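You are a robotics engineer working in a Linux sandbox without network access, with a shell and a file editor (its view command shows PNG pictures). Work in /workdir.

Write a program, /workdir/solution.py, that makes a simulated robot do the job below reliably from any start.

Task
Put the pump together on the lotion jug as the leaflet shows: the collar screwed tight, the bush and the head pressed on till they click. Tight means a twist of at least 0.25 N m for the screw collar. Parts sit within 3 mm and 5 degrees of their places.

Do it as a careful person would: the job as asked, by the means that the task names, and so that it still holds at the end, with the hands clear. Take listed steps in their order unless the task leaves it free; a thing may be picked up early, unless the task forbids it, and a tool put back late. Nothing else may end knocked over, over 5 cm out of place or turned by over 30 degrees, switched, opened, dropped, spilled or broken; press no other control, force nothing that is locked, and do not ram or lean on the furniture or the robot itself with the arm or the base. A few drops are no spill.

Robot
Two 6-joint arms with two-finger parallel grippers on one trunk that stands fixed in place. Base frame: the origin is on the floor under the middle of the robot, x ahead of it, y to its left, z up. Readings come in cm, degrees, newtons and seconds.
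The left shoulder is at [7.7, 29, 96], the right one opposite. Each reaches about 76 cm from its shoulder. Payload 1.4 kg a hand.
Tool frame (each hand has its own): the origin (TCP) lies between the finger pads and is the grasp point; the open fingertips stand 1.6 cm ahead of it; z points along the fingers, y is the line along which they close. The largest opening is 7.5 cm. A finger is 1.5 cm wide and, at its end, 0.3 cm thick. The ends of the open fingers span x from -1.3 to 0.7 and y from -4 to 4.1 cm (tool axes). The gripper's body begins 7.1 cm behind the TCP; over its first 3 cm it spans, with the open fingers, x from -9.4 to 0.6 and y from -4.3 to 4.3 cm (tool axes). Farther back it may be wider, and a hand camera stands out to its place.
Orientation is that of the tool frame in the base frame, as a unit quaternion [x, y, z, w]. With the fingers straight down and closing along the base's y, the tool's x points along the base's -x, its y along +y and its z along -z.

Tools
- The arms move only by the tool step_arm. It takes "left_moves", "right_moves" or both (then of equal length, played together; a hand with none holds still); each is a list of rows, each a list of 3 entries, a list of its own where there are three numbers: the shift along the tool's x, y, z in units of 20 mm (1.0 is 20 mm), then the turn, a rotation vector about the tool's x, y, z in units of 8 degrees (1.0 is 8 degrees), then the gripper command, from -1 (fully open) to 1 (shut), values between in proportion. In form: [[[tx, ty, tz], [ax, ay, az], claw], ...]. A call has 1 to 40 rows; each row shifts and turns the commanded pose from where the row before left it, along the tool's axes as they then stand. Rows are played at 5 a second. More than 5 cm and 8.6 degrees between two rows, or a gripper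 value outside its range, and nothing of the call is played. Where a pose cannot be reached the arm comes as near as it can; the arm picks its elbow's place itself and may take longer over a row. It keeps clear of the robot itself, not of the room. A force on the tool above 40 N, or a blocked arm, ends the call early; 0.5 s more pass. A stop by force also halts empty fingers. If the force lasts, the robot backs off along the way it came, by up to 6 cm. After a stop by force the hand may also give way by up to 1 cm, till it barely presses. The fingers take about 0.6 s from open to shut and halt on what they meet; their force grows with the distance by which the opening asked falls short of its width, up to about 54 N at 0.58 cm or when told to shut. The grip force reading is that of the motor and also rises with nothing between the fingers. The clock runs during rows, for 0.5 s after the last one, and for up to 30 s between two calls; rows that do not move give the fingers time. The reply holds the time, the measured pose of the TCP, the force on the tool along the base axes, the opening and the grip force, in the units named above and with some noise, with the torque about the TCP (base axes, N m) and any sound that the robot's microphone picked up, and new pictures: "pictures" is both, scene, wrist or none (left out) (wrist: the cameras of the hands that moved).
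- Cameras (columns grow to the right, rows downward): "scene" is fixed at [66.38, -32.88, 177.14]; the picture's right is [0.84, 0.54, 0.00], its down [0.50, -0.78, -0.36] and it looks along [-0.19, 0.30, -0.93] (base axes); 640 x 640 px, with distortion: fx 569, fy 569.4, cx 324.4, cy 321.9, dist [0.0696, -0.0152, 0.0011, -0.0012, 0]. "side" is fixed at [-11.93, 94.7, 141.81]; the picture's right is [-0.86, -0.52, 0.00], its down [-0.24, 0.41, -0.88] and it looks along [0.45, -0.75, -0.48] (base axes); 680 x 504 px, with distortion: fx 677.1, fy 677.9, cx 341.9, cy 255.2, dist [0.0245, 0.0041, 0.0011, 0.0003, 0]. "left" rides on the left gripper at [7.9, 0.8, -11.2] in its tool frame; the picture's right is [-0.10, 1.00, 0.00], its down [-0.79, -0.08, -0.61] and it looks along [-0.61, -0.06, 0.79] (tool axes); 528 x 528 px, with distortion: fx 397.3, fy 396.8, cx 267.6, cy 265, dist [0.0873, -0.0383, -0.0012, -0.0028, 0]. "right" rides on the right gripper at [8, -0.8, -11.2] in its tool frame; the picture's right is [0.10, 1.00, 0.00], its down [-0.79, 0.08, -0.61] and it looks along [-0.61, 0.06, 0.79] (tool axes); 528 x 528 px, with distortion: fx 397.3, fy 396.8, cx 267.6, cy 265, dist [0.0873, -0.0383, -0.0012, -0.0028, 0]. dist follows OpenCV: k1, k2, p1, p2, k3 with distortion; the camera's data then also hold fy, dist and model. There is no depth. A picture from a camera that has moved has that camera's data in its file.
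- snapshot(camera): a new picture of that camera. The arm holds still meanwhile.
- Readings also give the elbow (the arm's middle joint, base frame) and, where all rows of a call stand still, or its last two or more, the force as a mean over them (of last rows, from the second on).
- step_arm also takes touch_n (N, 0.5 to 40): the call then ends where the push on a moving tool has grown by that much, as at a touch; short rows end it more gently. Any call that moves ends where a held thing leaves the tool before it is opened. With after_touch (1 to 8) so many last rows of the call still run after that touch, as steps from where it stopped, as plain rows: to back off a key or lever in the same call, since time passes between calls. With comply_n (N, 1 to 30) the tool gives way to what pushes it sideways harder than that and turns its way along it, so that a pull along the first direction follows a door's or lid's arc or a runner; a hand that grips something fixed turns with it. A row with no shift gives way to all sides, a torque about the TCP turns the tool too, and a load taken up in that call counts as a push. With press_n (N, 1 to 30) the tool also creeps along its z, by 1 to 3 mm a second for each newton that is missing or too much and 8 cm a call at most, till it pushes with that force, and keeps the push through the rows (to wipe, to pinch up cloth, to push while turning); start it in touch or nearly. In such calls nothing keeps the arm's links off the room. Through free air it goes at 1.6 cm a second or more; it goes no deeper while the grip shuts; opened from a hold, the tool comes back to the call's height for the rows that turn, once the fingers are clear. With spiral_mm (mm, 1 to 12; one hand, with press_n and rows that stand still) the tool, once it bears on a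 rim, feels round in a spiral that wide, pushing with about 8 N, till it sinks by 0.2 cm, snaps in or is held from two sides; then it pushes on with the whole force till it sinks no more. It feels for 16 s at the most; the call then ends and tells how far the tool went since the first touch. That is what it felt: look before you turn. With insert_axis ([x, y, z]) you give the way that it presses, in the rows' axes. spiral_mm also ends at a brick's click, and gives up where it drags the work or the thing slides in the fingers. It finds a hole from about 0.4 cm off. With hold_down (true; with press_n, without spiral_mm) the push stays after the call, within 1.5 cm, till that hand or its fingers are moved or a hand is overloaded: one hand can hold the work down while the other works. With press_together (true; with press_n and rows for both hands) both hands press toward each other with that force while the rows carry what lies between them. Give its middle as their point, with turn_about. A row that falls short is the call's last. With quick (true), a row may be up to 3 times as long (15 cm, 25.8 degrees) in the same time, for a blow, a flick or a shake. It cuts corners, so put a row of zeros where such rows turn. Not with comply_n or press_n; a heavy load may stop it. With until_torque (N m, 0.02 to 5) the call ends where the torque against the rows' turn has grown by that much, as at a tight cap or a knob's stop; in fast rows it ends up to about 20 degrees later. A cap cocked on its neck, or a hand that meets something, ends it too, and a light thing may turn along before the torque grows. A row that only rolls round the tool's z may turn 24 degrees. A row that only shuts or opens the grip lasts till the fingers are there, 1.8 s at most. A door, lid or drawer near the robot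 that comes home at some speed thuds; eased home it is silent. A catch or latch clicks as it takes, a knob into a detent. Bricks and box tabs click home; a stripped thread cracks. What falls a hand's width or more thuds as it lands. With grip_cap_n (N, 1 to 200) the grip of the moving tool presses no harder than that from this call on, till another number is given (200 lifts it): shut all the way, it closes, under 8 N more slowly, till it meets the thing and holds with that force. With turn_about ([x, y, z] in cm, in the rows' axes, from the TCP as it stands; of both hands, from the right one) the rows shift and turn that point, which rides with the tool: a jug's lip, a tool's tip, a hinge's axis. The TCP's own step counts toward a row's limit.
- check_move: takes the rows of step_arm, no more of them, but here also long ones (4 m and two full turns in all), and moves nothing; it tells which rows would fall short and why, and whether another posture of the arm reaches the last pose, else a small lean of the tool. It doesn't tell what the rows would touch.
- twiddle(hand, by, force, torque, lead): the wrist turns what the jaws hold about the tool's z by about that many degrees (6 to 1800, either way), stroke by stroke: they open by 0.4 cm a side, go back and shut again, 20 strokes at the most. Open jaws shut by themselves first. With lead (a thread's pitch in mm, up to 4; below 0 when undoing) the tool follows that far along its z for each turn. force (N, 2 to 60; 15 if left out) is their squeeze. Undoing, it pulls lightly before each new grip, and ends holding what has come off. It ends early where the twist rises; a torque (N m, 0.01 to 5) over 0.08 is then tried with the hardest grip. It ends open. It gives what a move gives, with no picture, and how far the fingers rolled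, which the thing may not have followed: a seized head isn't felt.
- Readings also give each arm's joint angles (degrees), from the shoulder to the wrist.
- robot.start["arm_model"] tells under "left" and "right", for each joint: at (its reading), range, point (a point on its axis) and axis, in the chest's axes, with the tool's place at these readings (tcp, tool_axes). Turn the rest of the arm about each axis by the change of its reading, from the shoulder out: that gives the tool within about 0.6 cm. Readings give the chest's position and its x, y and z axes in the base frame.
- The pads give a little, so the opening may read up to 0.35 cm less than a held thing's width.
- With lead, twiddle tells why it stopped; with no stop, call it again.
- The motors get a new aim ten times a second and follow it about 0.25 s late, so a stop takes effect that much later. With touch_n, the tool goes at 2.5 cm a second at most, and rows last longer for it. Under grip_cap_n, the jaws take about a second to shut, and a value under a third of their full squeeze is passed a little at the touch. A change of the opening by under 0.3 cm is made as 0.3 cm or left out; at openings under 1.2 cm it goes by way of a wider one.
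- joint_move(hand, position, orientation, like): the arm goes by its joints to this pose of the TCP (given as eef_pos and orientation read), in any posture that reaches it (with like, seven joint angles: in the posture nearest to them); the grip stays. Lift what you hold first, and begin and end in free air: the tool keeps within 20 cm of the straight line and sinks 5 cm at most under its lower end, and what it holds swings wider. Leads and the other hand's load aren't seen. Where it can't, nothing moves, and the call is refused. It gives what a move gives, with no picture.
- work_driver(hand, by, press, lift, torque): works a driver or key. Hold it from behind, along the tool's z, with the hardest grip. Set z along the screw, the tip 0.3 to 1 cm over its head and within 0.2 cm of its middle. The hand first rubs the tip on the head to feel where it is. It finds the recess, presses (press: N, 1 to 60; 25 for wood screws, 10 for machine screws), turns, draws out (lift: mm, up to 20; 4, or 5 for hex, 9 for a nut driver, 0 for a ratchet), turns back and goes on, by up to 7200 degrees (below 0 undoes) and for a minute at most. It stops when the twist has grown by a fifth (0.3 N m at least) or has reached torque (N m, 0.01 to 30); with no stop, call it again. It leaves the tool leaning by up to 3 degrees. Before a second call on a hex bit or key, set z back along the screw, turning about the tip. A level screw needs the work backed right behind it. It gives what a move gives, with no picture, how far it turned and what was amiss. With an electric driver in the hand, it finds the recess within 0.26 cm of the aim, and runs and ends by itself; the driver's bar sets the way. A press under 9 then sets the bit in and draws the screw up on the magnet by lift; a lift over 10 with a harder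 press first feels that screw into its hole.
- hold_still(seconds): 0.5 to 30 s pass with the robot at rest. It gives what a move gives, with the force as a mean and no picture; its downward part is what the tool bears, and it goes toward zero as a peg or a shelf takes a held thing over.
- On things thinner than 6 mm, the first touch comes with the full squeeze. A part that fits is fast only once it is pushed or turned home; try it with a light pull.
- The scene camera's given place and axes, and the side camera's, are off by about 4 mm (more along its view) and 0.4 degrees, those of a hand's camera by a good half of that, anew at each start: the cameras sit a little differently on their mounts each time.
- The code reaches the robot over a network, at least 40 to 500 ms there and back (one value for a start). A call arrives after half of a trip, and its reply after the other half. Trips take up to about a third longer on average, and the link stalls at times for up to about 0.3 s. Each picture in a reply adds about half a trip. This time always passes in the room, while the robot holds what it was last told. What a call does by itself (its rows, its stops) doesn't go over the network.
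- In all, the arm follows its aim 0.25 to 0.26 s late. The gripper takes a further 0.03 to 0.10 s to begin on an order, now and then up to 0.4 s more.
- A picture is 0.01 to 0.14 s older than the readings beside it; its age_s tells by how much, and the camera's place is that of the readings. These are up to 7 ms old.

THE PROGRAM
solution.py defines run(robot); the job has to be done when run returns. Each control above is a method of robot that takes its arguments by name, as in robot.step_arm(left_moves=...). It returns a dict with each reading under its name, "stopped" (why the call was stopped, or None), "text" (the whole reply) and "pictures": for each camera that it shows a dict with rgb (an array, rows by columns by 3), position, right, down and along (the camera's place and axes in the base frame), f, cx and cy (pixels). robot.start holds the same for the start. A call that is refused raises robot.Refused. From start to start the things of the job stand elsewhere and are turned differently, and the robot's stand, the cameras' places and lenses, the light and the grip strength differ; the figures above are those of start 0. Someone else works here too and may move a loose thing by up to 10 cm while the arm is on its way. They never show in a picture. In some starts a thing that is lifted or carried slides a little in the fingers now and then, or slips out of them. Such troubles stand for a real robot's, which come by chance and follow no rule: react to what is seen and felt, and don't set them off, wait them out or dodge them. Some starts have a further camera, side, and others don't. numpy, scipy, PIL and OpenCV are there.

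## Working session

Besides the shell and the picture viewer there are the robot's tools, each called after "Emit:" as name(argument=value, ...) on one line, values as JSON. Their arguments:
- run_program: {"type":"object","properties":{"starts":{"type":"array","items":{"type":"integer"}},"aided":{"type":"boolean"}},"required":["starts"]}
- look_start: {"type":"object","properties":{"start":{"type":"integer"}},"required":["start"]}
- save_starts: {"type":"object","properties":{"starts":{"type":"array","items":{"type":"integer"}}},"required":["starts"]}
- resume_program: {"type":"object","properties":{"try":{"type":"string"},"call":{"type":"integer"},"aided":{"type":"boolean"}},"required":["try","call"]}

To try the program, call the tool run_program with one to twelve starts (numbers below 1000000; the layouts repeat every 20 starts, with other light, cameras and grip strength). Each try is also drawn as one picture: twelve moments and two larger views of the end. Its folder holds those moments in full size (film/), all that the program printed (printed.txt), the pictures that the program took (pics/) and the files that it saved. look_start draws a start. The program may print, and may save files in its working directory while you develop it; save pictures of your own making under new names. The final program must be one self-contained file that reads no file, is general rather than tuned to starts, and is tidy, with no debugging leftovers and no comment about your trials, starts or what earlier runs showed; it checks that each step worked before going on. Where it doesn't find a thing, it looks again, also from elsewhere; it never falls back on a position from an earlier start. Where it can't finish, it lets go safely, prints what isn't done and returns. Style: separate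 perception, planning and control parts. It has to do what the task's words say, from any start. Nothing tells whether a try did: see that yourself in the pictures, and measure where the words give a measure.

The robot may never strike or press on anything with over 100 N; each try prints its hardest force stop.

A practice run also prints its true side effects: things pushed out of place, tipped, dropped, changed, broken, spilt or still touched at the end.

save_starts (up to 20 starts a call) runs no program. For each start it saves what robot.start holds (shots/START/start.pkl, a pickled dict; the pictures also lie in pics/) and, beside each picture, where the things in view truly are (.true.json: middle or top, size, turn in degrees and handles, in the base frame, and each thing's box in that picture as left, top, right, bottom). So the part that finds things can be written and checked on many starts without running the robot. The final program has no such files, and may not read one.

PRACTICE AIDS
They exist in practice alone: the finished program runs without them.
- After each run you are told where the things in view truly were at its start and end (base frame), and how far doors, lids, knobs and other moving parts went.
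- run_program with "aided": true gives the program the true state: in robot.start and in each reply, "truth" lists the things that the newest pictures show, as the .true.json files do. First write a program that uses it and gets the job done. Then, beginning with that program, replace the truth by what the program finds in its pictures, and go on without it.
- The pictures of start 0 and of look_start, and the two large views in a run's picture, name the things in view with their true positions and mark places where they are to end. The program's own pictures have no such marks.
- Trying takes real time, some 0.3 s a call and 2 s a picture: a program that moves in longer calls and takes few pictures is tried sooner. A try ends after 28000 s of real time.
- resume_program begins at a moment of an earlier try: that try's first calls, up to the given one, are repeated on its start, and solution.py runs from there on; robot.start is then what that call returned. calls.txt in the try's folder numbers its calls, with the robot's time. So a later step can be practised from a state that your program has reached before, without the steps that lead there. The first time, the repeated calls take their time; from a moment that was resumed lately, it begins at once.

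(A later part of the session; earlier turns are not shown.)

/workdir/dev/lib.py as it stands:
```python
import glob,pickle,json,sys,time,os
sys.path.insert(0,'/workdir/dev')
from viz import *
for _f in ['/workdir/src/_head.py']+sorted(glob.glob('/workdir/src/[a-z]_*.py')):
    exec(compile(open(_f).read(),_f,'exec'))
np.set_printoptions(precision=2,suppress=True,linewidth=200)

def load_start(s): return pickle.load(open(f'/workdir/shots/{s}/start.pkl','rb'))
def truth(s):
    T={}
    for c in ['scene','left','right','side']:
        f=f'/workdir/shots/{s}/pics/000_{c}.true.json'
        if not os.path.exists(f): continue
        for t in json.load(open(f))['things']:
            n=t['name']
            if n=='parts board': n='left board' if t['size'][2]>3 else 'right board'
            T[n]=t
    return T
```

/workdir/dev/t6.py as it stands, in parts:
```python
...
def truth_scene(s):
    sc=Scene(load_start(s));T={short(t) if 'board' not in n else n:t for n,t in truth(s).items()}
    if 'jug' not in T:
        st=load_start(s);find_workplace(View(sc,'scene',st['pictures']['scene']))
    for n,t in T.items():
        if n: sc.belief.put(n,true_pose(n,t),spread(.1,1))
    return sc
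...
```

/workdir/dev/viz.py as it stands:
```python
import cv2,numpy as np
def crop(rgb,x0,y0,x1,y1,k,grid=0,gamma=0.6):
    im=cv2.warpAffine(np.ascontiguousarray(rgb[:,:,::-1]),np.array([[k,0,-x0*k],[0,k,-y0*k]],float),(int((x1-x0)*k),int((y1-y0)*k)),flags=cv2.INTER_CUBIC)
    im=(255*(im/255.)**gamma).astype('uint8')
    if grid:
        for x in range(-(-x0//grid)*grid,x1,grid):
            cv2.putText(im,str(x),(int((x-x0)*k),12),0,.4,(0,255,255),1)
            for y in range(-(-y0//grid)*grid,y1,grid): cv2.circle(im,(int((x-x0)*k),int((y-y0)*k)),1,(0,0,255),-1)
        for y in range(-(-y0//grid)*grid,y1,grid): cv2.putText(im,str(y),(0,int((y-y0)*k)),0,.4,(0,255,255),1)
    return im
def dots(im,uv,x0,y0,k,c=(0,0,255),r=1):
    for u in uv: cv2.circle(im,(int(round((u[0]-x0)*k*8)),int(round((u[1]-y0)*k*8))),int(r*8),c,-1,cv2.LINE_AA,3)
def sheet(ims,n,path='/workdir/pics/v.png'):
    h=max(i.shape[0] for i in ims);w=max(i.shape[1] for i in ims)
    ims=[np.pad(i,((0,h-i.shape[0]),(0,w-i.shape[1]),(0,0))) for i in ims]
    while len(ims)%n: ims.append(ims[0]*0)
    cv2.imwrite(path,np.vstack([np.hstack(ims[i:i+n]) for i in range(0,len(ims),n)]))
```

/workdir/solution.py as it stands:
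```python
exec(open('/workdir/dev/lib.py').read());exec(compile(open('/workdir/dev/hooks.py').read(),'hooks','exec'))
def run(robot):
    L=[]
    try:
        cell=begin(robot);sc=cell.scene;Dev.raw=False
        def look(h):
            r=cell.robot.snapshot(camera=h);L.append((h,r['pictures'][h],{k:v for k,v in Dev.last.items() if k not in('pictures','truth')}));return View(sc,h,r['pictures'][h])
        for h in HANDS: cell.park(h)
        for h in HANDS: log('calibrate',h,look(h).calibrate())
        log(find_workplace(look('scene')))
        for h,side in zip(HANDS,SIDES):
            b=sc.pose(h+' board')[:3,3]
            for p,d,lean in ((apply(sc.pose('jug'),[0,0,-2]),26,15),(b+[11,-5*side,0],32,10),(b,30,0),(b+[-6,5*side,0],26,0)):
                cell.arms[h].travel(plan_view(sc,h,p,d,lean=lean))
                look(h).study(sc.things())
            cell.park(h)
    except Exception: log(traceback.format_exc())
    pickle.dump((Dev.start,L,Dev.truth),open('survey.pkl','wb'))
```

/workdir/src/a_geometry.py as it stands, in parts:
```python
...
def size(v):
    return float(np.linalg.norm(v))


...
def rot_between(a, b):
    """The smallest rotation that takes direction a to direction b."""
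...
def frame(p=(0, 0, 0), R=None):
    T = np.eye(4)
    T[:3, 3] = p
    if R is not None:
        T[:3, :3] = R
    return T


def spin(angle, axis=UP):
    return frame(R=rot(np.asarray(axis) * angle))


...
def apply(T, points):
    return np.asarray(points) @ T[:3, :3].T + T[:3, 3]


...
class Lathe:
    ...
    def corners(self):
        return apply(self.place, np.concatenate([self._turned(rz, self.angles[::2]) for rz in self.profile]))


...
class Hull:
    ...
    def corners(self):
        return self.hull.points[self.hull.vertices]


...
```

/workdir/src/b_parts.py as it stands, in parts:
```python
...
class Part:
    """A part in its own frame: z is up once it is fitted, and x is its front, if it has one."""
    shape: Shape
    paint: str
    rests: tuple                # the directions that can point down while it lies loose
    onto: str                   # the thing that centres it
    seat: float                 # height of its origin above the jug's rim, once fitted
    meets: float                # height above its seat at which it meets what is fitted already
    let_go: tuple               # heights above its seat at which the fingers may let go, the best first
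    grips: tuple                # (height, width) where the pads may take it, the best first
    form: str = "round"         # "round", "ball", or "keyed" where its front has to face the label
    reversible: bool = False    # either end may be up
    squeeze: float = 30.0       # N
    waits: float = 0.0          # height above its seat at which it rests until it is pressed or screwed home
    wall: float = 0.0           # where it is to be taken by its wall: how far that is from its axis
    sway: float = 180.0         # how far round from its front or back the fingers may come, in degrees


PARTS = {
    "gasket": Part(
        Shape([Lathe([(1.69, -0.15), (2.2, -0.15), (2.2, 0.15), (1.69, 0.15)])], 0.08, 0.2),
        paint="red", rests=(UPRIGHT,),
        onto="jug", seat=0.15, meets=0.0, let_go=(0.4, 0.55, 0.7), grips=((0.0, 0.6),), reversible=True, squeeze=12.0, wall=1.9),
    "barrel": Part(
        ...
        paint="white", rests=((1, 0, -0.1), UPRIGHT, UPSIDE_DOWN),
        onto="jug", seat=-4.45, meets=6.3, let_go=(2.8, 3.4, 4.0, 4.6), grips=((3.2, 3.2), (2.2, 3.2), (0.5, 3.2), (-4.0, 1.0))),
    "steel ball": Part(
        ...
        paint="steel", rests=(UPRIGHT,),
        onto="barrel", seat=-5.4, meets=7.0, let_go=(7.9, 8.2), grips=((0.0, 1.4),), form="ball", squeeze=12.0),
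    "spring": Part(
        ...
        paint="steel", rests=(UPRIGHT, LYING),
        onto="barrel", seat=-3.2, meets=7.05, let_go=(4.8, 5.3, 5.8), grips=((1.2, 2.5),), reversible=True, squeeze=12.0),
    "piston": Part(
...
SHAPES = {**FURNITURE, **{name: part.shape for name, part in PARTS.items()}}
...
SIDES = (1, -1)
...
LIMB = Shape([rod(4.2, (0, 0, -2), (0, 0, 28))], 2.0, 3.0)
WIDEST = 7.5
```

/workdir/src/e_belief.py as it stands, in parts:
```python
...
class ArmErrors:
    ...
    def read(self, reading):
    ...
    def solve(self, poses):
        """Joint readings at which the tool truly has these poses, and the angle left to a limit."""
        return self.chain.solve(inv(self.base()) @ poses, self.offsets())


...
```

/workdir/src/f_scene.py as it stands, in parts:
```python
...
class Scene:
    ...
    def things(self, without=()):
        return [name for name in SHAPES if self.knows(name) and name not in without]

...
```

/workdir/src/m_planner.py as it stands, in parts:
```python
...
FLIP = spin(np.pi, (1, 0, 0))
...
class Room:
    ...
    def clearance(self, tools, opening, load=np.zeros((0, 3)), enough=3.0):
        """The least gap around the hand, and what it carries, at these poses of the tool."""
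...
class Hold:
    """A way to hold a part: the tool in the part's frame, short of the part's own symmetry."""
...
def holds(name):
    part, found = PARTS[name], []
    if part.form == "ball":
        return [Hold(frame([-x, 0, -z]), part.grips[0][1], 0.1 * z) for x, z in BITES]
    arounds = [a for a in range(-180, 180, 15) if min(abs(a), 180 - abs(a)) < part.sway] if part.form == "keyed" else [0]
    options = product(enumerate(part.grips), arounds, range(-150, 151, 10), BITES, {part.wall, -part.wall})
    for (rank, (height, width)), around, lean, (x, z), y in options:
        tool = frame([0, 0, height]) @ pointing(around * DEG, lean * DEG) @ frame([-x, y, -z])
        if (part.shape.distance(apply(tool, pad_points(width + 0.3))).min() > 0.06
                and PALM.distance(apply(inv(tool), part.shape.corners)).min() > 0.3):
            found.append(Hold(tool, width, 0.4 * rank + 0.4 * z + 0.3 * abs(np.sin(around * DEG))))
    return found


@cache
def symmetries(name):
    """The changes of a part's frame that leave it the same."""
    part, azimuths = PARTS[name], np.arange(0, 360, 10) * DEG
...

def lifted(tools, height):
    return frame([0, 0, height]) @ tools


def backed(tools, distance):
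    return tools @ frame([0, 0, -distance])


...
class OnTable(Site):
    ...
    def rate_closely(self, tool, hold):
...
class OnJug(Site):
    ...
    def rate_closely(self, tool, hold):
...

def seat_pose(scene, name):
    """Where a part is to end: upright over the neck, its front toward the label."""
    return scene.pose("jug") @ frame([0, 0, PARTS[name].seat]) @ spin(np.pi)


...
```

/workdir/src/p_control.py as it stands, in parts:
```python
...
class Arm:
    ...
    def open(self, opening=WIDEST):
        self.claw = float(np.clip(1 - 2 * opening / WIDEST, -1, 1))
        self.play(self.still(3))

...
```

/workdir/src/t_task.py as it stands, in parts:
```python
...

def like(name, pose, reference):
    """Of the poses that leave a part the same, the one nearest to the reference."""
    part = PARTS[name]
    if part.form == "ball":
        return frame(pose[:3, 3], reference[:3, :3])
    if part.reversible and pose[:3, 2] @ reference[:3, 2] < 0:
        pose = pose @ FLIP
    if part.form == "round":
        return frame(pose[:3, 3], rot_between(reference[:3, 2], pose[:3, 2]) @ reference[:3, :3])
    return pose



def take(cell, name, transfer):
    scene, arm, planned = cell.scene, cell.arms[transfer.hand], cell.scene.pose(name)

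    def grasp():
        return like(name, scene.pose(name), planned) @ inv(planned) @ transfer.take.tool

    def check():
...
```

View /workdir/pics/v.png

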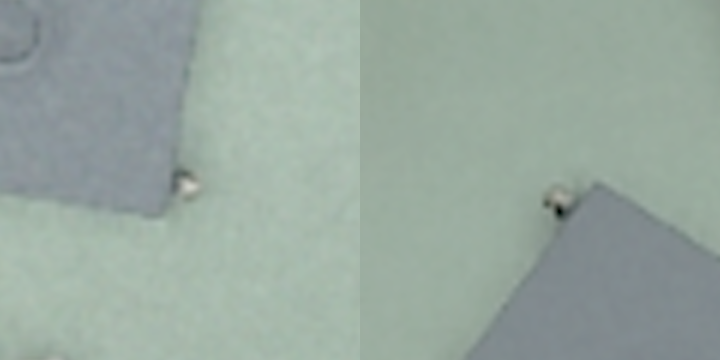

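```bash
cd /workdir; ls runs; ls runs/016_start6 | head -20; for d in runs/019_*; do echo $d $(stat -c '%y' $d/replies.txt | cut -c12-19) $(stat -c '%w' $d/log.txt | cut -c12-19); done; grep -h STOPPED runs/01[3-7]_start6/log.txt | cut -c1-170 | sort -k2 | uniq -c -f1 | head -20
```

```text
002_start0
003_start10
004_start0
005_start0
006_start16
006_start2
006_start5
006_start8
007_start0
007_start2
008_start0
009_start6
010_start0
011_start0
012_start0
013_start6
014_start6
015_start6
016_start6
017_start6
019_start201
019_start202
019_start203
019_start205
019_start208
019_start210
019_start211
019_start212
019_start215
019_start216
019_start217
019_start218
calls.txt
ck
film
film.png
log.txt
moves.pkl
pics
printed.txt
replies.txt
solution.py
v
runs/019_start201 19:12:31 19:12:13
runs/019_start202 19:12:33 19:12:14
runs/019_start203 19:12:34 19:12:13
runs/019_start205 19:12:59 19:12:41
runs/019_start208 19:12:45 19:12:25
runs/019_start210 19:13:00 19:12:40
runs/019_start211 19:12:48 19:12:26
runs/019_start212 19:12:48 19:12:27
runs/019_start215 19:13:00 19:12:41
runs/019_start216 19:12:49 19:12:28
runs/019_start217 19:12:55 19:12:38
runs/019_start218 19:12:31 19:12:11
      2 [392] STOPPED stopped in row 17 (right hand): the torque grew by the amount asked; the commanded pose is now the measured one
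      4 [484] STOPPED stopped in row 4 (right hand): the torque grew by the amount asked; the commanded pose is now the measured one
```

```bash
cd /workdir; ls runs/016_start6/*.py runs/017_start6/*.py runs/014_start6/*.py 2>/dev/null; grep -v "  move\|  look" runs/016_start6/log.txt | cut -c1-150 | tail -42
```

```text
runs/014_start6/solution.py
runs/016_start6/solution.py
runs/017_start6/solution.py
[408] open None None F [ 0.7 -0.7 -0.3] M [0.01, 0.0, 0.05] z 87.88 open 6.97 TRUE [42.5, -3.0, 86.8] 90.00 0 jug -93.00 bel [42.53 -3.09 86.79]
[408] CHECKPOINT stroke 408 real 127 cpu 4
[417] turn 0.30 None None F [-4.6 -4.5 -0.2] M [0.14, -0.03, 0.09] z 87.62 open 5.28 TRUE [42.5, -3.0, 86.7] 21.00 0 jug -93.00 bel [42.52 -3.06 86.77
[419] open None None F [-0.1 -0.8 -0.3] M [0.01, -0.02, 0.04] z 87.60 open 6.99 TRUE [42.5, -3.0, 86.7] 21.00 0 jug -93.00 bel [42.51 -3.09 86.71]
[419] CHECKPOINT stroke 419 real 142 cpu 5
[428] turn 0.30 None None F [-2.2 -1.5 -0.7] M [-0.02, -0.07, 0.06] z 87.64 open 5.30 TRUE [42.5, -3.0, 86.6] -48.00 0 jug -93.00 bel [42.49 -3.07 86.
[430] open None None F [-2.6 -2.8 -0.3] M [0.03, 0.02, 0.05] z 87.70 open 6.99 TRUE [42.5, -3.0, 86.6] -48.00 0 jug -93.00 bel [42.48 -3.06 86.62]
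[430] CHECKPOINT stroke 430 real 157 cpu 6
[439] turn 0.30 None None F [-4.7 -2.5  0. ] M [0.01, -0.06, 0.1] z 87.63 open 5.28 TRUE [42.5, -3.0, 86.5] -118.00 0 jug -93.00 bel [42.47 -3.04 86.6
[441] open None None F [0.2 0.1 0.4] M [-0.01, 0.01, 0.02] z 87.64 open 6.99 TRUE [42.5, -3.0, 86.5] -118.00 0 jug -93.00 bel [42.45 -3.01 86.54]
[441] CHECKPOINT stroke 441 real 175 cpu 7
[450] turn 0.30 None None F [0.5 0.  0.3] M [-0.27, 0.23, 0.04] z 87.37 open 5.28 TRUE [42.5, -3.0, 86.5] 173.00 0 jug -93.00 bel [42.45 -3.02 86.52]
[452] open None None F [2.4 1.5 1.3] M [-0.04, 0.0, 0.04] z 87.48 open 6.99 TRUE [42.5, -3.0, 86.5] 173.00 0 jug -93.00 bel [42.44 -3.01 86.46]
[452] CHECKPOINT stroke 452 real 197 cpu 9
[461] turn 0.30 None None F [-2.4 -2.5 -0.3] M [-0.16, 0.13, 0.05] z 87.24 open 5.28 TRUE [42.5, -3.0, 86.4] 103.00 0 jug -93.00 bel [42.44 -3.01 86.4
[463] open None None F [-1.1 -1.3  0.2] M [-0.01, -0.01, 0.07] z 87.36 open 6.97 TRUE [42.5, -3.0, 86.4] 103.00 0 jug -93.00 bel [42.43 -2.99 86.39]
[463] CHECKPOINT stroke 463 real 219 cpu 10
[471] STOPPED stopped in row 17 (right hand): the torque grew by the amount asked; the commanded pose is now the measured one
[472] turn 0.30 stopped in row 17 (right hand): the torque grew by the amount asked; the commanded pose is now the measured one None F [-2.  -0.5  0.6
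[474] hold None None F [-0.8 -0.3  0.3] M [0.37, -0.02, -0.12] z 87.24 open 5.26 TRUE [42.5, -2.9, 86.4] 59.00 0 jug -93.00 bel [42.43 -2.99 86.37]
[476] open None None F [ 1.1 -0.4  0.4] M [-0.03, -0.01, 0.01] z 87.25 open 6.95 TRUE [42.5, -3.0, 86.3] 59.00 0 jug -93.00 bel [42.4  -2.99 86.33]
[476] CHECKPOINT stroke 476 real 240 cpu 12
[484] STOPPED stopped in row 4 (right hand): the torque grew by the amount asked; the commanded pose is now the measured one
[485] turn 0.55 stopped in row 4 (right hand): the torque grew by the amount asked; the commanded pose is now the measured one None F [-0.4  0.1 -0.3]
[487] hold None None F [ 0.  -0.4 -0.4] M [-0.06, -0.1, -0.16] z 87.21 open 5.26 TRUE [42.5, -3.0, 86.3] 57.00 0 jug -93.00 bel [42.4  -2.97 86.33]
[489] open None None F [-0.9 -0.6  0. ] M [-0.04, 0.01, 0.0] z 87.20 open 6.97 TRUE [42.5, -3.0, 86.3] 57.00 0 jug -93.00 bel [42.39 -2.96 86.3 ]
[489] CHECKPOINT stroke 489 real 255 cpu 13
[497] STOPPED stopped in row 4 (right hand): the torque grew by the amount asked; the commanded pose is now the measured one
[498] turn 0.80 stopped in row 4 (right hand): the torque grew by the amount asked; the commanded pose is now the measured one None F [ 0.6 -1.1  0.4]
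[500] hold None None F [-0.7 -0.5 -0.5] M [0.04, 0.12, 0.03] z 87.23 open 5.24 TRUE [42.5, -3.0, 86.3] 55.00 0 jug -93.00 bel [42.42 -2.96 86.33]
[502] open None None F [-1.4 -1.6  0.4] M [0.02, 0.01, -0.04] z 87.18 open 7.05 TRUE [42.5, -3.0, 86.3] 56.00 0 jug -93.00 bel [42.4  -2.95 86.3 ]
[502] CHECKPOINT stroke 502 real 269 cpu 14
[510] STOPPED stopped in row 4 (right hand): the torque grew by the amount asked; the commanded pose is now the measured one
[511] turn 1.05 stopped in row 4 (right hand): the torque grew by the amount asked; the commanded pose is now the measured one None F [ 0.9 -0.5  0.4]
[513] hold None None F [1.5 0.3 0.3] M [0.05, 0.05, 0.06] z 87.08 open 5.22 TRUE [42.5, -3.0, 86.3] 54.00 0 jug -93.00 bel [42.42 -2.95 86.33]
[515] open None None F [-2.7 -1.6 -1.8] M [-0.02, 0.02, 0.0] z 87.07 open 7.03 TRUE [42.5, -3.0, 86.3] 54.00 0 jug -93.00 bel [42.4  -2.95 86.3 ]
[515] CHECKPOINT stroke 515 real 282 cpu 15
[523] STOPPED stopped in row 4 (right hand): the torque grew by the amount asked; the commanded pose is now the measured one
[524] turn 1.30 stopped in row 4 (right hand): the torque grew by the amount asked; the commanded pose is now the measured one None F [-0.1 -1.9  0.8]
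[526] hold None None F [-1.6 -1.4  1. ] M [0.1, 0.25, 0.04] z 87.28 open 5.24 TRUE [42.5, -3.0, 86.3] 53.00 0 jug -93.00 bel [42.44 -2.95 86.33]
[528] open None None F [ 0.4 -0.3 -0.5] M [-0.01, 0.0, 0.02] z 87.28 open 7.05 TRUE [42.5, -3.0, 86.3] 53.00 0 jug -93.00 bel [42.43 -2.94 86.29]
[528] CHECKPOINT stroke 528 real 295 cpu 17
```

```bash
cd /workdir; cat runs/016_start6/solution.py | tail -n +2; echo -----; tail -n +2 runs/017_start6/solution.py; echo ----; grep -v "  move\|  look" runs/017_start6/log.txt | cut -c1-130 | head -50
```

```text
def run(robot):
    try:
        cell=restore(robot,'/workdir/runs/015_start6/ck/385.pkl');Dev.raw=False;sc=cell.scene
        arm=cell.arms['right']
        def rep(tag,r):
            cell.look('left').study(fitted(sc));t=Dev.truth['collar']
            log(tag,r['stopped'],r.get('heard'),'F',np.array(r['right_force']),'M',r['right_ft_torque'],'z',r['right_eef_pos'][2],'open',arm.opening,'TRUE',t['centre'],t['yaw'],t['tilt'],'jug',Dev.truth['jug']['yaw'],'bel',sc.pose('collar')[:3,3])
        def turn(a,drop=0,**o):
            c=frame(sc.pose('collar')[:3,3]);n=int(abs(a)/3)+1
            return arm.trace([lifted(c@spin(a*DEG*(k+1)/n)@inv(c)@arm.tool,-drop*(k+1)/n) for k in range(n)],**o)
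        arm.open(7);sc.belief.attach('collar','jug');sc.belief.loosen('collar',doubts('collar',.2,1))
        T=.3
        for k in range(12):
            for h in HANDS: cell.look(h).study(fitted(sc))
            goal=frame(sc.pose('collar')[:3,3]+[0,0,.3])@pointing(65*DEG,15*DEG)@frame([0,0,-.6])
            c=frame(sc.pose('collar')[:3,3]);turn(wrap(heading(goal[:3,1])-heading(arm.tool[:3,1]))/DEG);arm.glide(goal,.2);cell.look('right').study(fitted(sc));arm.glide(goal,.2)
            arm.shut(54)
            r=turn(-70,.08,until_torque=T);rep('turn %.2f'%T,r)
            if r['stopped']:
                rep('hold',arm.play(arm.still(4)));T+=.25
            arm.open(7.0);sc.belief.loosen('collar',doubts('collar',.1,1));sc.belief.loosen('jug',spread((.05,.05,0),(0,0,1)));rep('open',Dev.last)
            checkpoint(cell,'stroke')
            if T>1.7: break
    except Exception: log(traceback.format_exc())
-----
def run(robot):
    try:
        cell=restore(robot,'/workdir/runs/016_start6/ck/528.pkl');Dev.raw=False;sc=cell.scene
        arm=cell.arms['right']
        def look():
            for h in HANDS: cell.look(h).study(fitted(sc))
        arm.shut(54)
        for k in range(5):
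            c=frame(sc.pose('collar')[:3,3]);r=arm.trace([c@spin(-1.5*DEG)@inv(c)@arm.tool]);log('twist',r['right_ft_torque'],r['right_mean force'],(arm.aim-arm.model.q)/DEG)
        arm.open(7);arm.aim=arm.model.q
        arm.glide(lifted(arm.tool,8));sc.belief.forget('gasket')
        for n in ['blue ball','clip','head']:
            fit_part(cell,n);truth_report(cell,[n,'piston']);checkpoint(cell,n)
        R=arm.tool[:3,:3];arm.shut(10)
        def goal(h): return frame(apply(sc.pose('head'),[0,0,1.45+h]),R)@frame([-.6,0,-1.46])
        arm.glide(lifted(arm.tool,2));arm.glide(goal(1.5));look();arm.glide(goal(.3),.2);look();log(gap(arm.tool,goal(.3)))
        checkpoint(cell,'over head')
        for f in (4,10,16,22,27):
            r=arm.play(arm.still(10),press_n=f,insert_axis=(-arm.tool[2,:3]).tolist());log(f,r['stopped'],r['right_mean force'],r['right_eef_pos'])
            cell.look('left').study(fitted(sc));truth_report(cell,['head','piston','clip'])
            if r.get('heard'): break
        arm.glide(lifted(arm.tool,4));look();truth_report(cell,fitted(sc));checkpoint(cell,'done')
    except Exception: log(traceback.format_exc())
----
[530] twist [-0.26, 0.46, 0.22] [4.82, 2.36, 2.61] [-0.01 -0.05  0.03 -0.34  0.6   1.79]
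[531] twist [-0.22, 0.49, 0.32] [4.79, 2.44, 2.16] [ 0.07 -0.27  0.34 -0.67  0.78  2.05]
[532] twist [-0.06, 0.16, 0.24] [2.12, 0.91, -1.87] [ 0.08 -0.22  0.22 -0.53  0.65  2.02]
[533] twist [-0.1, 0.65, 0.36] [6.19, 2.68, 2.81] [ 0.13  0.03 -0.26 -0.17  0.9   2.17]
[534] twist [-0.12, 0.55, 0.4] [6.04, 2.43, 2.23] [ 0.1  -0.24  0.34 -0.67  0.66  2.  ]
[536] blue ball r 0.9 -20/0>30/20 h2.4 w1.2
[546] grasp error [-0.4   0.08  0.04  0.27  0.77 -0.16]
[547] opening 1.08
[556] before look [ 0.08 -0.1 ]
[558] miss [ 0.   -0.02] tilt 0.00 doubt [0.03 0.04 0.04 0.5  0.35 0.26]
[564] left blue ball at [-0.18 -0.04  5.52] tilt 18.89
[564]    TRUTH blue ball [42.5, -2.9, 91.8] tilt 19 yaw -108.00 @ 564 belief-true [-0.21 -0.16  0.33]
[564]    TRUTH piston [42.5, -2.9, 89.1] tilt 0 yaw -132.00 @ 564 belief-true [ 0.02 -0.04  0.01]
[564] CHECKPOINT blue ball 564 real 206 cpu 5
[564] clip r 1.1 -93/20>27/20 h0.1 w2.6
[574] grasp error [ 0.03  0.04  0.01 -0.09 -0.06  0.04]
[575] opening 2.49
[584] before look [-0.01  0.1 ]
[586] miss [0.01 0.05] tilt 0.36 doubt [0.02 0.02 0.02 0.5  0.5  0.44]
[588] before look [ 0.08 -0.08]
[590] miss [-0.04  0.02] tilt 0.20 doubt [0.02 0.02 0.02 0.5  0.48 0.42]
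[593] down None [-0.04 -0.08] 0.27
[599] left clip at [0.09 0.12 3.57] tilt 1.94
[599]    TRUTH clip [43.3, -2.9, 90.2] tilt 0 yaw -92.00 @ 599 belief-true [ 0.  0. -0.]
[599]    TRUTH piston [42.5, -2.9, 89.1] tilt 0 yaw -132.00 @ 599 belief-true [ 0.04 -0.02 -0.  ]
[599] CHECKPOINT clip 599 real 242 cpu 10
[599] head r 0.2 2/20>-3/20 h0.3 w3.8
[609] grasp error [ 0.29 -0.05  0.33 -0.05 -0.6  -0.04]
[610] opening 3.69
[619] before look [-0.05 -0.06]
[621] miss [-0.19  0.05] tilt 0.11 doubt [0.03 0.02 0.02 0.38 0.31 0.24]
[623] before look [-0.05  0.21]
[625] miss [-0.02  0.09] tilt 0.22 doubt [0.02 0.02 0.02 0.38 0.31 0.23]
[627] before look [ 0.03 -0.07]
[629] miss [-0.06  0.03] tilt 0.33 doubt [0.02 0.02 0.02 0.38 0.31 0.22]
[631] before look [-0.12  0.01]
[633] miss [-0.06 -0.12] tilt 0.15 doubt [0.02 0.02 0.02 0.38 0.31 0.22]
[635] before look [ 0.21 -0.16]
[637] miss [ 0.11 -0.08] tilt 0.17 doubt [0.03 0.02 0.02 0.38 0.31 0.21]
[640] down None [ 0.04 -0.03] 0.84
[646] left head at [-0.02  0.08  6.79] tilt 0.78
[646]    TRUTH head [40.7, -2.8, 93.3] tilt 0 yaw -93.00 @ 646 belief-true [-0.07 -0.02  0.07]
[646]    TRUTH piston [42.5, -2.9, 89.1] tilt 0 yaw -132.00 @ 646 belief-true [ 0.04 -0.03 -0.  ]
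[646] CHECKPOINT head 646 real 304 cpu 17
[654] [-0.08  0.1   0.19  0.   -0.   -0.  ]
[654] CHECKPOINT over head 654 real 310 cpu 18
[655] 4 None [3.2, 2.66, 4.55] [42.76, -2.96, 96.41]
[656]    TRUTH head [40.7, -2.8, 93.3] tilt 2 yaw -93.00 @ 656 belief-true [-0.06 -0.04  0.05]
[656]    TRUTH piston [42.6, -2.9, 89.1] tilt 0 yaw -132.00 @ 656 belief-true [-0.07 -0.04 -0.  ]
[656]    TRUTH clip [43.3, -2.9, 90.2] tilt 0 yaw -92.00 @ 656 belief-true [-0.03 -0.02 -0.03]
```

```bash
cd /workdir; grep -h "calibrate\|^\[[0-9]*\] \(True\|False\)" runs/019_*/log.txt | cut -d' ' -f2- | sort | uniq -c
python - <<'EOF'
import re
def sub(path,a,b,n=1):
    s=open(path).read(); assert s.count(a)>=1,(path,a); open(path,'w').write(s.replace(a,b) if n==0 else s.replace(a,b,n))
P='/workdir/src/b_parts.py'
sub(P,'''    sway: float = 180.0 ''','''    flange: tuple = ()          # (height, radius down to which the fingertips may reach, thickness)
    sunk: bool = False          # it is out of sight once fitted
    sway: float = 180.0 ''')
sub(P,'''grips=((3.2, 3.2), (2.2, 3.2), (0.5, 3.2), (-4.0, 1.0))),''','''grips=((3.2, 3.2), (2.2, 3.2), (0.5, 3.2), (-4.0, 1.0)),
        flange=(4.9, 1.77, 0.3)),''')
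sub(P,'''grips=((0.0, 1.4),), form="ball", squeeze=12.0),''','''grips=((0.0, 1.4),), form="ball", squeeze=12.0, sunk=True),''')
sub(P,'''grips=((1.2, 2.5),), reversible=True, squeeze=12.0),''','''grips=((1.2, 2.5),), reversible=True, squeeze=12.0, sunk=True),''')
P='/workdir/src/m_planner.py'
sub(P,'''            found.append(Hold(tool, width, 0.4 * rank + 0.4 * z + 0.3 * abs(np.sin(around * DEG))))
    return found
''','''            found.append(Hold(tool, width, 0.4 * rank + 0.4 * z + 0.3 * abs(np.sin(around * DEG))))
    for side in SIDES if part.flange else ():
        height, radius, thickness = part.flange
        tool = frame([0, 0, height]) @ spin(side * np.pi / 2, (1, 0, 0)) @ frame([-0.13, 0, -FINGERTIP - radius])
        found.append(Hold(tool, thickness, 2.5))
    return found
''')
sub(P,'''def lifted(tools, height):''','''def like(name, pose, reference):
    """Of the poses that leave a part the same, the one nearest to the reference."""
    part = PARTS[name]
    if part.form == "ball":
        return frame(pose[:3, 3], reference[:3, :3])
    if part.reversible and pose[:3, 2] @ reference[:3, 2] < 0:
        pose = pose @ FLIP
    if part.form == "round":
        return frame(pose[:3, 3], rot_between(reference[:3, 2], pose[:3, 2]) @ reference[:3, :3])
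    return pose


def difference(name, pose, reference):
    """How far a part is from a reference pose, in cm and in degrees."""
    step = gap(like(name, pose, reference), reference)
    return size(step[:3]), size(step[3:]) / DEG


def lifted(tools, height):''')
sub(P,'''def seat_pose(scene, name):
    """Where a part is to end: upright over the neck, its front toward the label."""
    return scene.pose("jug") @ frame([0, 0, PARTS[name].seat]) @ spin(np.pi)
''','''def mouth(scene, name):
    """The middle of the top of the thing that centres a part."""
    onto = PARTS[name].onto
    return apply(scene.pose(onto), [0, 0, SHAPES[onto].corners[:, 2].max()])


def seat_pose(scene, name):
    """Where a part is to end: upright over the neck, its front toward the label."""
    pose = scene.pose("jug") @ frame([0, 0, PARTS[name].seat]) @ spin(np.pi)
    pose[:2, 3] = mouth(scene, name)[:2]
    return pose


def height_over_seat(scene, name):
    return scene.pose(name)[2, 3] - seat_pose(scene, name)[2, 3]


def miss(scene, name):
    """The level shift that brings a part's axis into the middle of the mouth that it has to pass."""
    pose, middle = like(name, scene.pose(name), np.eye(4)), mouth(scene, name)
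    return middle - pose[:3, 3] - pose[:3, 2] * (middle[2] - pose[2, 3]) / pose[2, 2]
''')
sub('/workdir/src/b_parts.py','WIDEST = 7.5','WIDEST, FINGERTIP = 7.5, 1.46')
EOF
OMP_NUM_THREADS=1 python dev/t6.py 3,8
```

```text
     12 True
     12 calibrate left True
     12 calibrate right True
3 barrel RELAY l 7.1 -7/40>66/12 h0.0 w0.3 to [44. 28.] tilt 84 then l 2.5 -24/44>79/40 h4.0 w3.2 (9s) | press r20 | screw r15
8 barrel NONE (3s) | press r25 | screw r25 | head RELAY r 3.2 -21/40>33/40 h0.0 w3.8 to [ 48. -29.] tilt 0 then r 0.7 -57/30>45/30 h0.7 w3.8 (3s)
```

```bash
cd /workdir; cat > dev/t20.py <<'EOF'
exec(open('/workdir/dev/t6.py').read().split("if __name__")[0])
for s,n in ((8,'barrel'),):
    sc=truth_scene(s);P=sc.pose(n);print(s,P[:3,3],P[:3,2]);arm=sc.arms['left']
    site=OnTable(sc,'left',n,P,holds(n));print(np.isfinite(site.rough).sum(),site.rough.min())
    for i in (-1,-2):
        for k in range(36):
            T=site.tools[i,k]
            if T[0,2]>.5 and T[2,2]<.15: print(i,k,T[:3,3],np.arccos(-T[2,2])/DEG,[(arm.solve(x)[1]/DEG).round(1) for x in (T,lifted(T,2.5),backed(T,5))],arm.solve(T)[0]/DEG,site.rough[i,k])
EOF
OMP_NUM_THREADS=1 python dev/t20.py
```

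```text
8 [76.9 30.4 75.7] [0.36 0.93 0.1 ]
1 1.0368647774009436
-1 18 [75.64 36.12 76.08] 90.00000000000001 [np.float64(-55.8), np.float64(-55.8), np.float64(-55.7)] [-13.04 117.82  13.58 -41.33  55.95 173.75] inf
-1 19 [75.64 36.06 76.64] 80.0553394468753 [np.float64(-49.3), np.float64(-49.3), np.float64(-48.5)] [-12.99  98.07  44.06 -40.27  57.65 167.28] inf
-1 20 [75.73 35.96 77.19] 70.11419881861879 [np.float64(-43.7), np.float64(-43.7), np.float64(-42.4)] [-12.58  87.72  54.   -28.71  60.73 161.67] inf
-1 21 [75.92 35.83 77.71] 60.18104939309144 [np.float64(-39.3), np.float64(-39.3), np.float64(-37.8)] [-11.82  81.69  54.83 -13.18  64.91 157.26] inf
-1 22 [76.18 35.67 78.18] 50.262865061161534 [np.float64(-36.2), np.float64(-36.2), np.float64(-34.8)] [-10.78  79.91  47.76   5.28  69.84 154.17] inf
-1 23 [76.53 35.5  78.59] 40.37261706930503 [np.float64(-34.3), np.float64(-34.3), np.float64(-33.2)] [ -9.52  86.72  24.62  30.66  75.19 152.34] inf
-2 0 [75.63 36.09 76.34] 90.0 [np.float64(29.2), np.float64(33.6), np.float64(22.9)] [-12.18  88.52  54.75 -53.21  56.8   -6.23] inf
-2 1 [75.67 36.01 76.9 ] 80.0553394468753 [np.float64(31.9), np.float64(34.7), np.float64(40.5)] [-11.26  81.34  57.5  -37.22  59.34 -12.27] inf
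-2 2 [75.81 35.9  77.43] 70.11419881861879 [np.float64(26.4), np.float64(28.1), np.float64(48.8)] [-10.08  78.46  52.03 -18.02  63.01 -17.19] inf
-2 3 [76.03 35.76 77.93] 60.181049393091456 [np.float64(9.1), np.float64(9.5), np.float64(37.4)] [ -8.73  82.2   34.64   5.74  67.47 -20.85] 1.0368647774009436
-2 4 [76.33 35.59 78.38] 50.262865061161534 [np.float64(-21.2), np.float64(-21.8), np.float64(13.4)] [ -7.3   88.79  13.58  29.75  72.37 -23.3 ] inf
-2 5 [76.71 35.41 78.76] 40.37261706930502 [np.float64(-38.2), np.float64(-39.3), np.float64(-25.7)] [ -5.86  86.19  13.58  41.53  77.42 -24.67] inf
```

```bash
cd /workdir; cat > dev/t20.py <<'EOF'
exec(open('/workdir/dev/t6.py').read().split("if __name__")[0])
s,n=8,'barrel'
sc=truth_scene(s);P=sc.pose(n);arm=sc.arms['left']
site=OnTable(sc,'left',n,P,holds(n))
for a in range(28,40,2):
    T=P@spin(a*DEG)@holds(n)[-2].tool
    cam=apply(T@sc.mounts['left'],CAMERA_BODY.corners)
    print(a,np.arccos(-T[2,2])/DEG,arm.solve(T)[1]/DEG,arm.solve(T)[0][2]/DEG,[site.room.clearance(backed(T,d),1.8) for d in (0,1.5,5)],cam[cam[:,2].argmin()],site.rate_closely(T,holds(n)[-2]).cost)
print({k:sc.pose(k)[:3,3] for k in sc.things()})
EOF
OMP_NUM_THREADS=1 python dev/t20.py
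python - <<'EOF'
import sys,pickle;sys.path.insert(0,'/workdir/dev')
from viz import *
ims=[]
for s,c,b in ((0,'side',(330,60,680,400)),):
    im=cv2.imread('/workdir/start0/pics/000_side.png')[:,:,::-1]
    ims.append(crop(im,0,0,680,504,1.3))
sheet(ims,1)
EOF
```

```text
28 62.16676005007561 14.273460109680485 39.85443240243442 [-0.565066800371318, -0.3078986371060523, 1.326250482445613] [60.24 41.86 73.83] 15.373102413463705
30 60.181049393091456 9.06024023645489 34.64121252920882 [-0.38111893183259155, 0.22915376181178432, 1.9017577147653497] [60.15 41.81 74.52] 10.650158136439602
32 58.19592023464306 1.3889166678806484 26.969888960634602 [0.10114360627075031, 0.8916680728567996, 2.736225161557596] [60.08 41.76 75.2 ] 0.9014872847835356
34 56.21144683255286 -12.886396058995238 13.580972292753948 [0.7880156313836266, 1.622210010737956, 3.0] [60.04 41.7  75.89] 0.0
36 54.22771339116451 -15.499615628693633 13.580972292753948 [1.4752322039252277, 2.352080158694375, 3.0] [60.01 41.64 76.58] 0.0
38 52.24481600649222 -18.27827415063528 13.580972292753948 [2.112631706535791, 3.0, 3.0] [63.02 40.2  77.21] 0.0
{'holder': array([52.5, -3. , 74. ]), 'left board': array([51.4, 28.2, 74.8]), 'right board': array([ 52.2, -35.6,  74.8]), 'jug': array([52.5, -3. , 86.6]), 'gasket': array([44.9, 20.8, 75.7]), 'barrel': array([76.9, 30.4, 75.7]), 'steel ball': array([62.5, 22.9, 75.5]), 'spring': array([49.6, 28. , 77. ]), 'piston': array([40.5, 35.2, 78.3]), 'bush': array([ 40. , -34.5,  75.7]), 'collar': array([ 40.6, -26.2,  75.8]), 'blue ball': array([ 41.4, -39.3,  75.4]), 'clip': array([ 49.94, -29.68,  75.8 ]), 'head': array([ 66.81, -36.15,  75.3 ])}
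```

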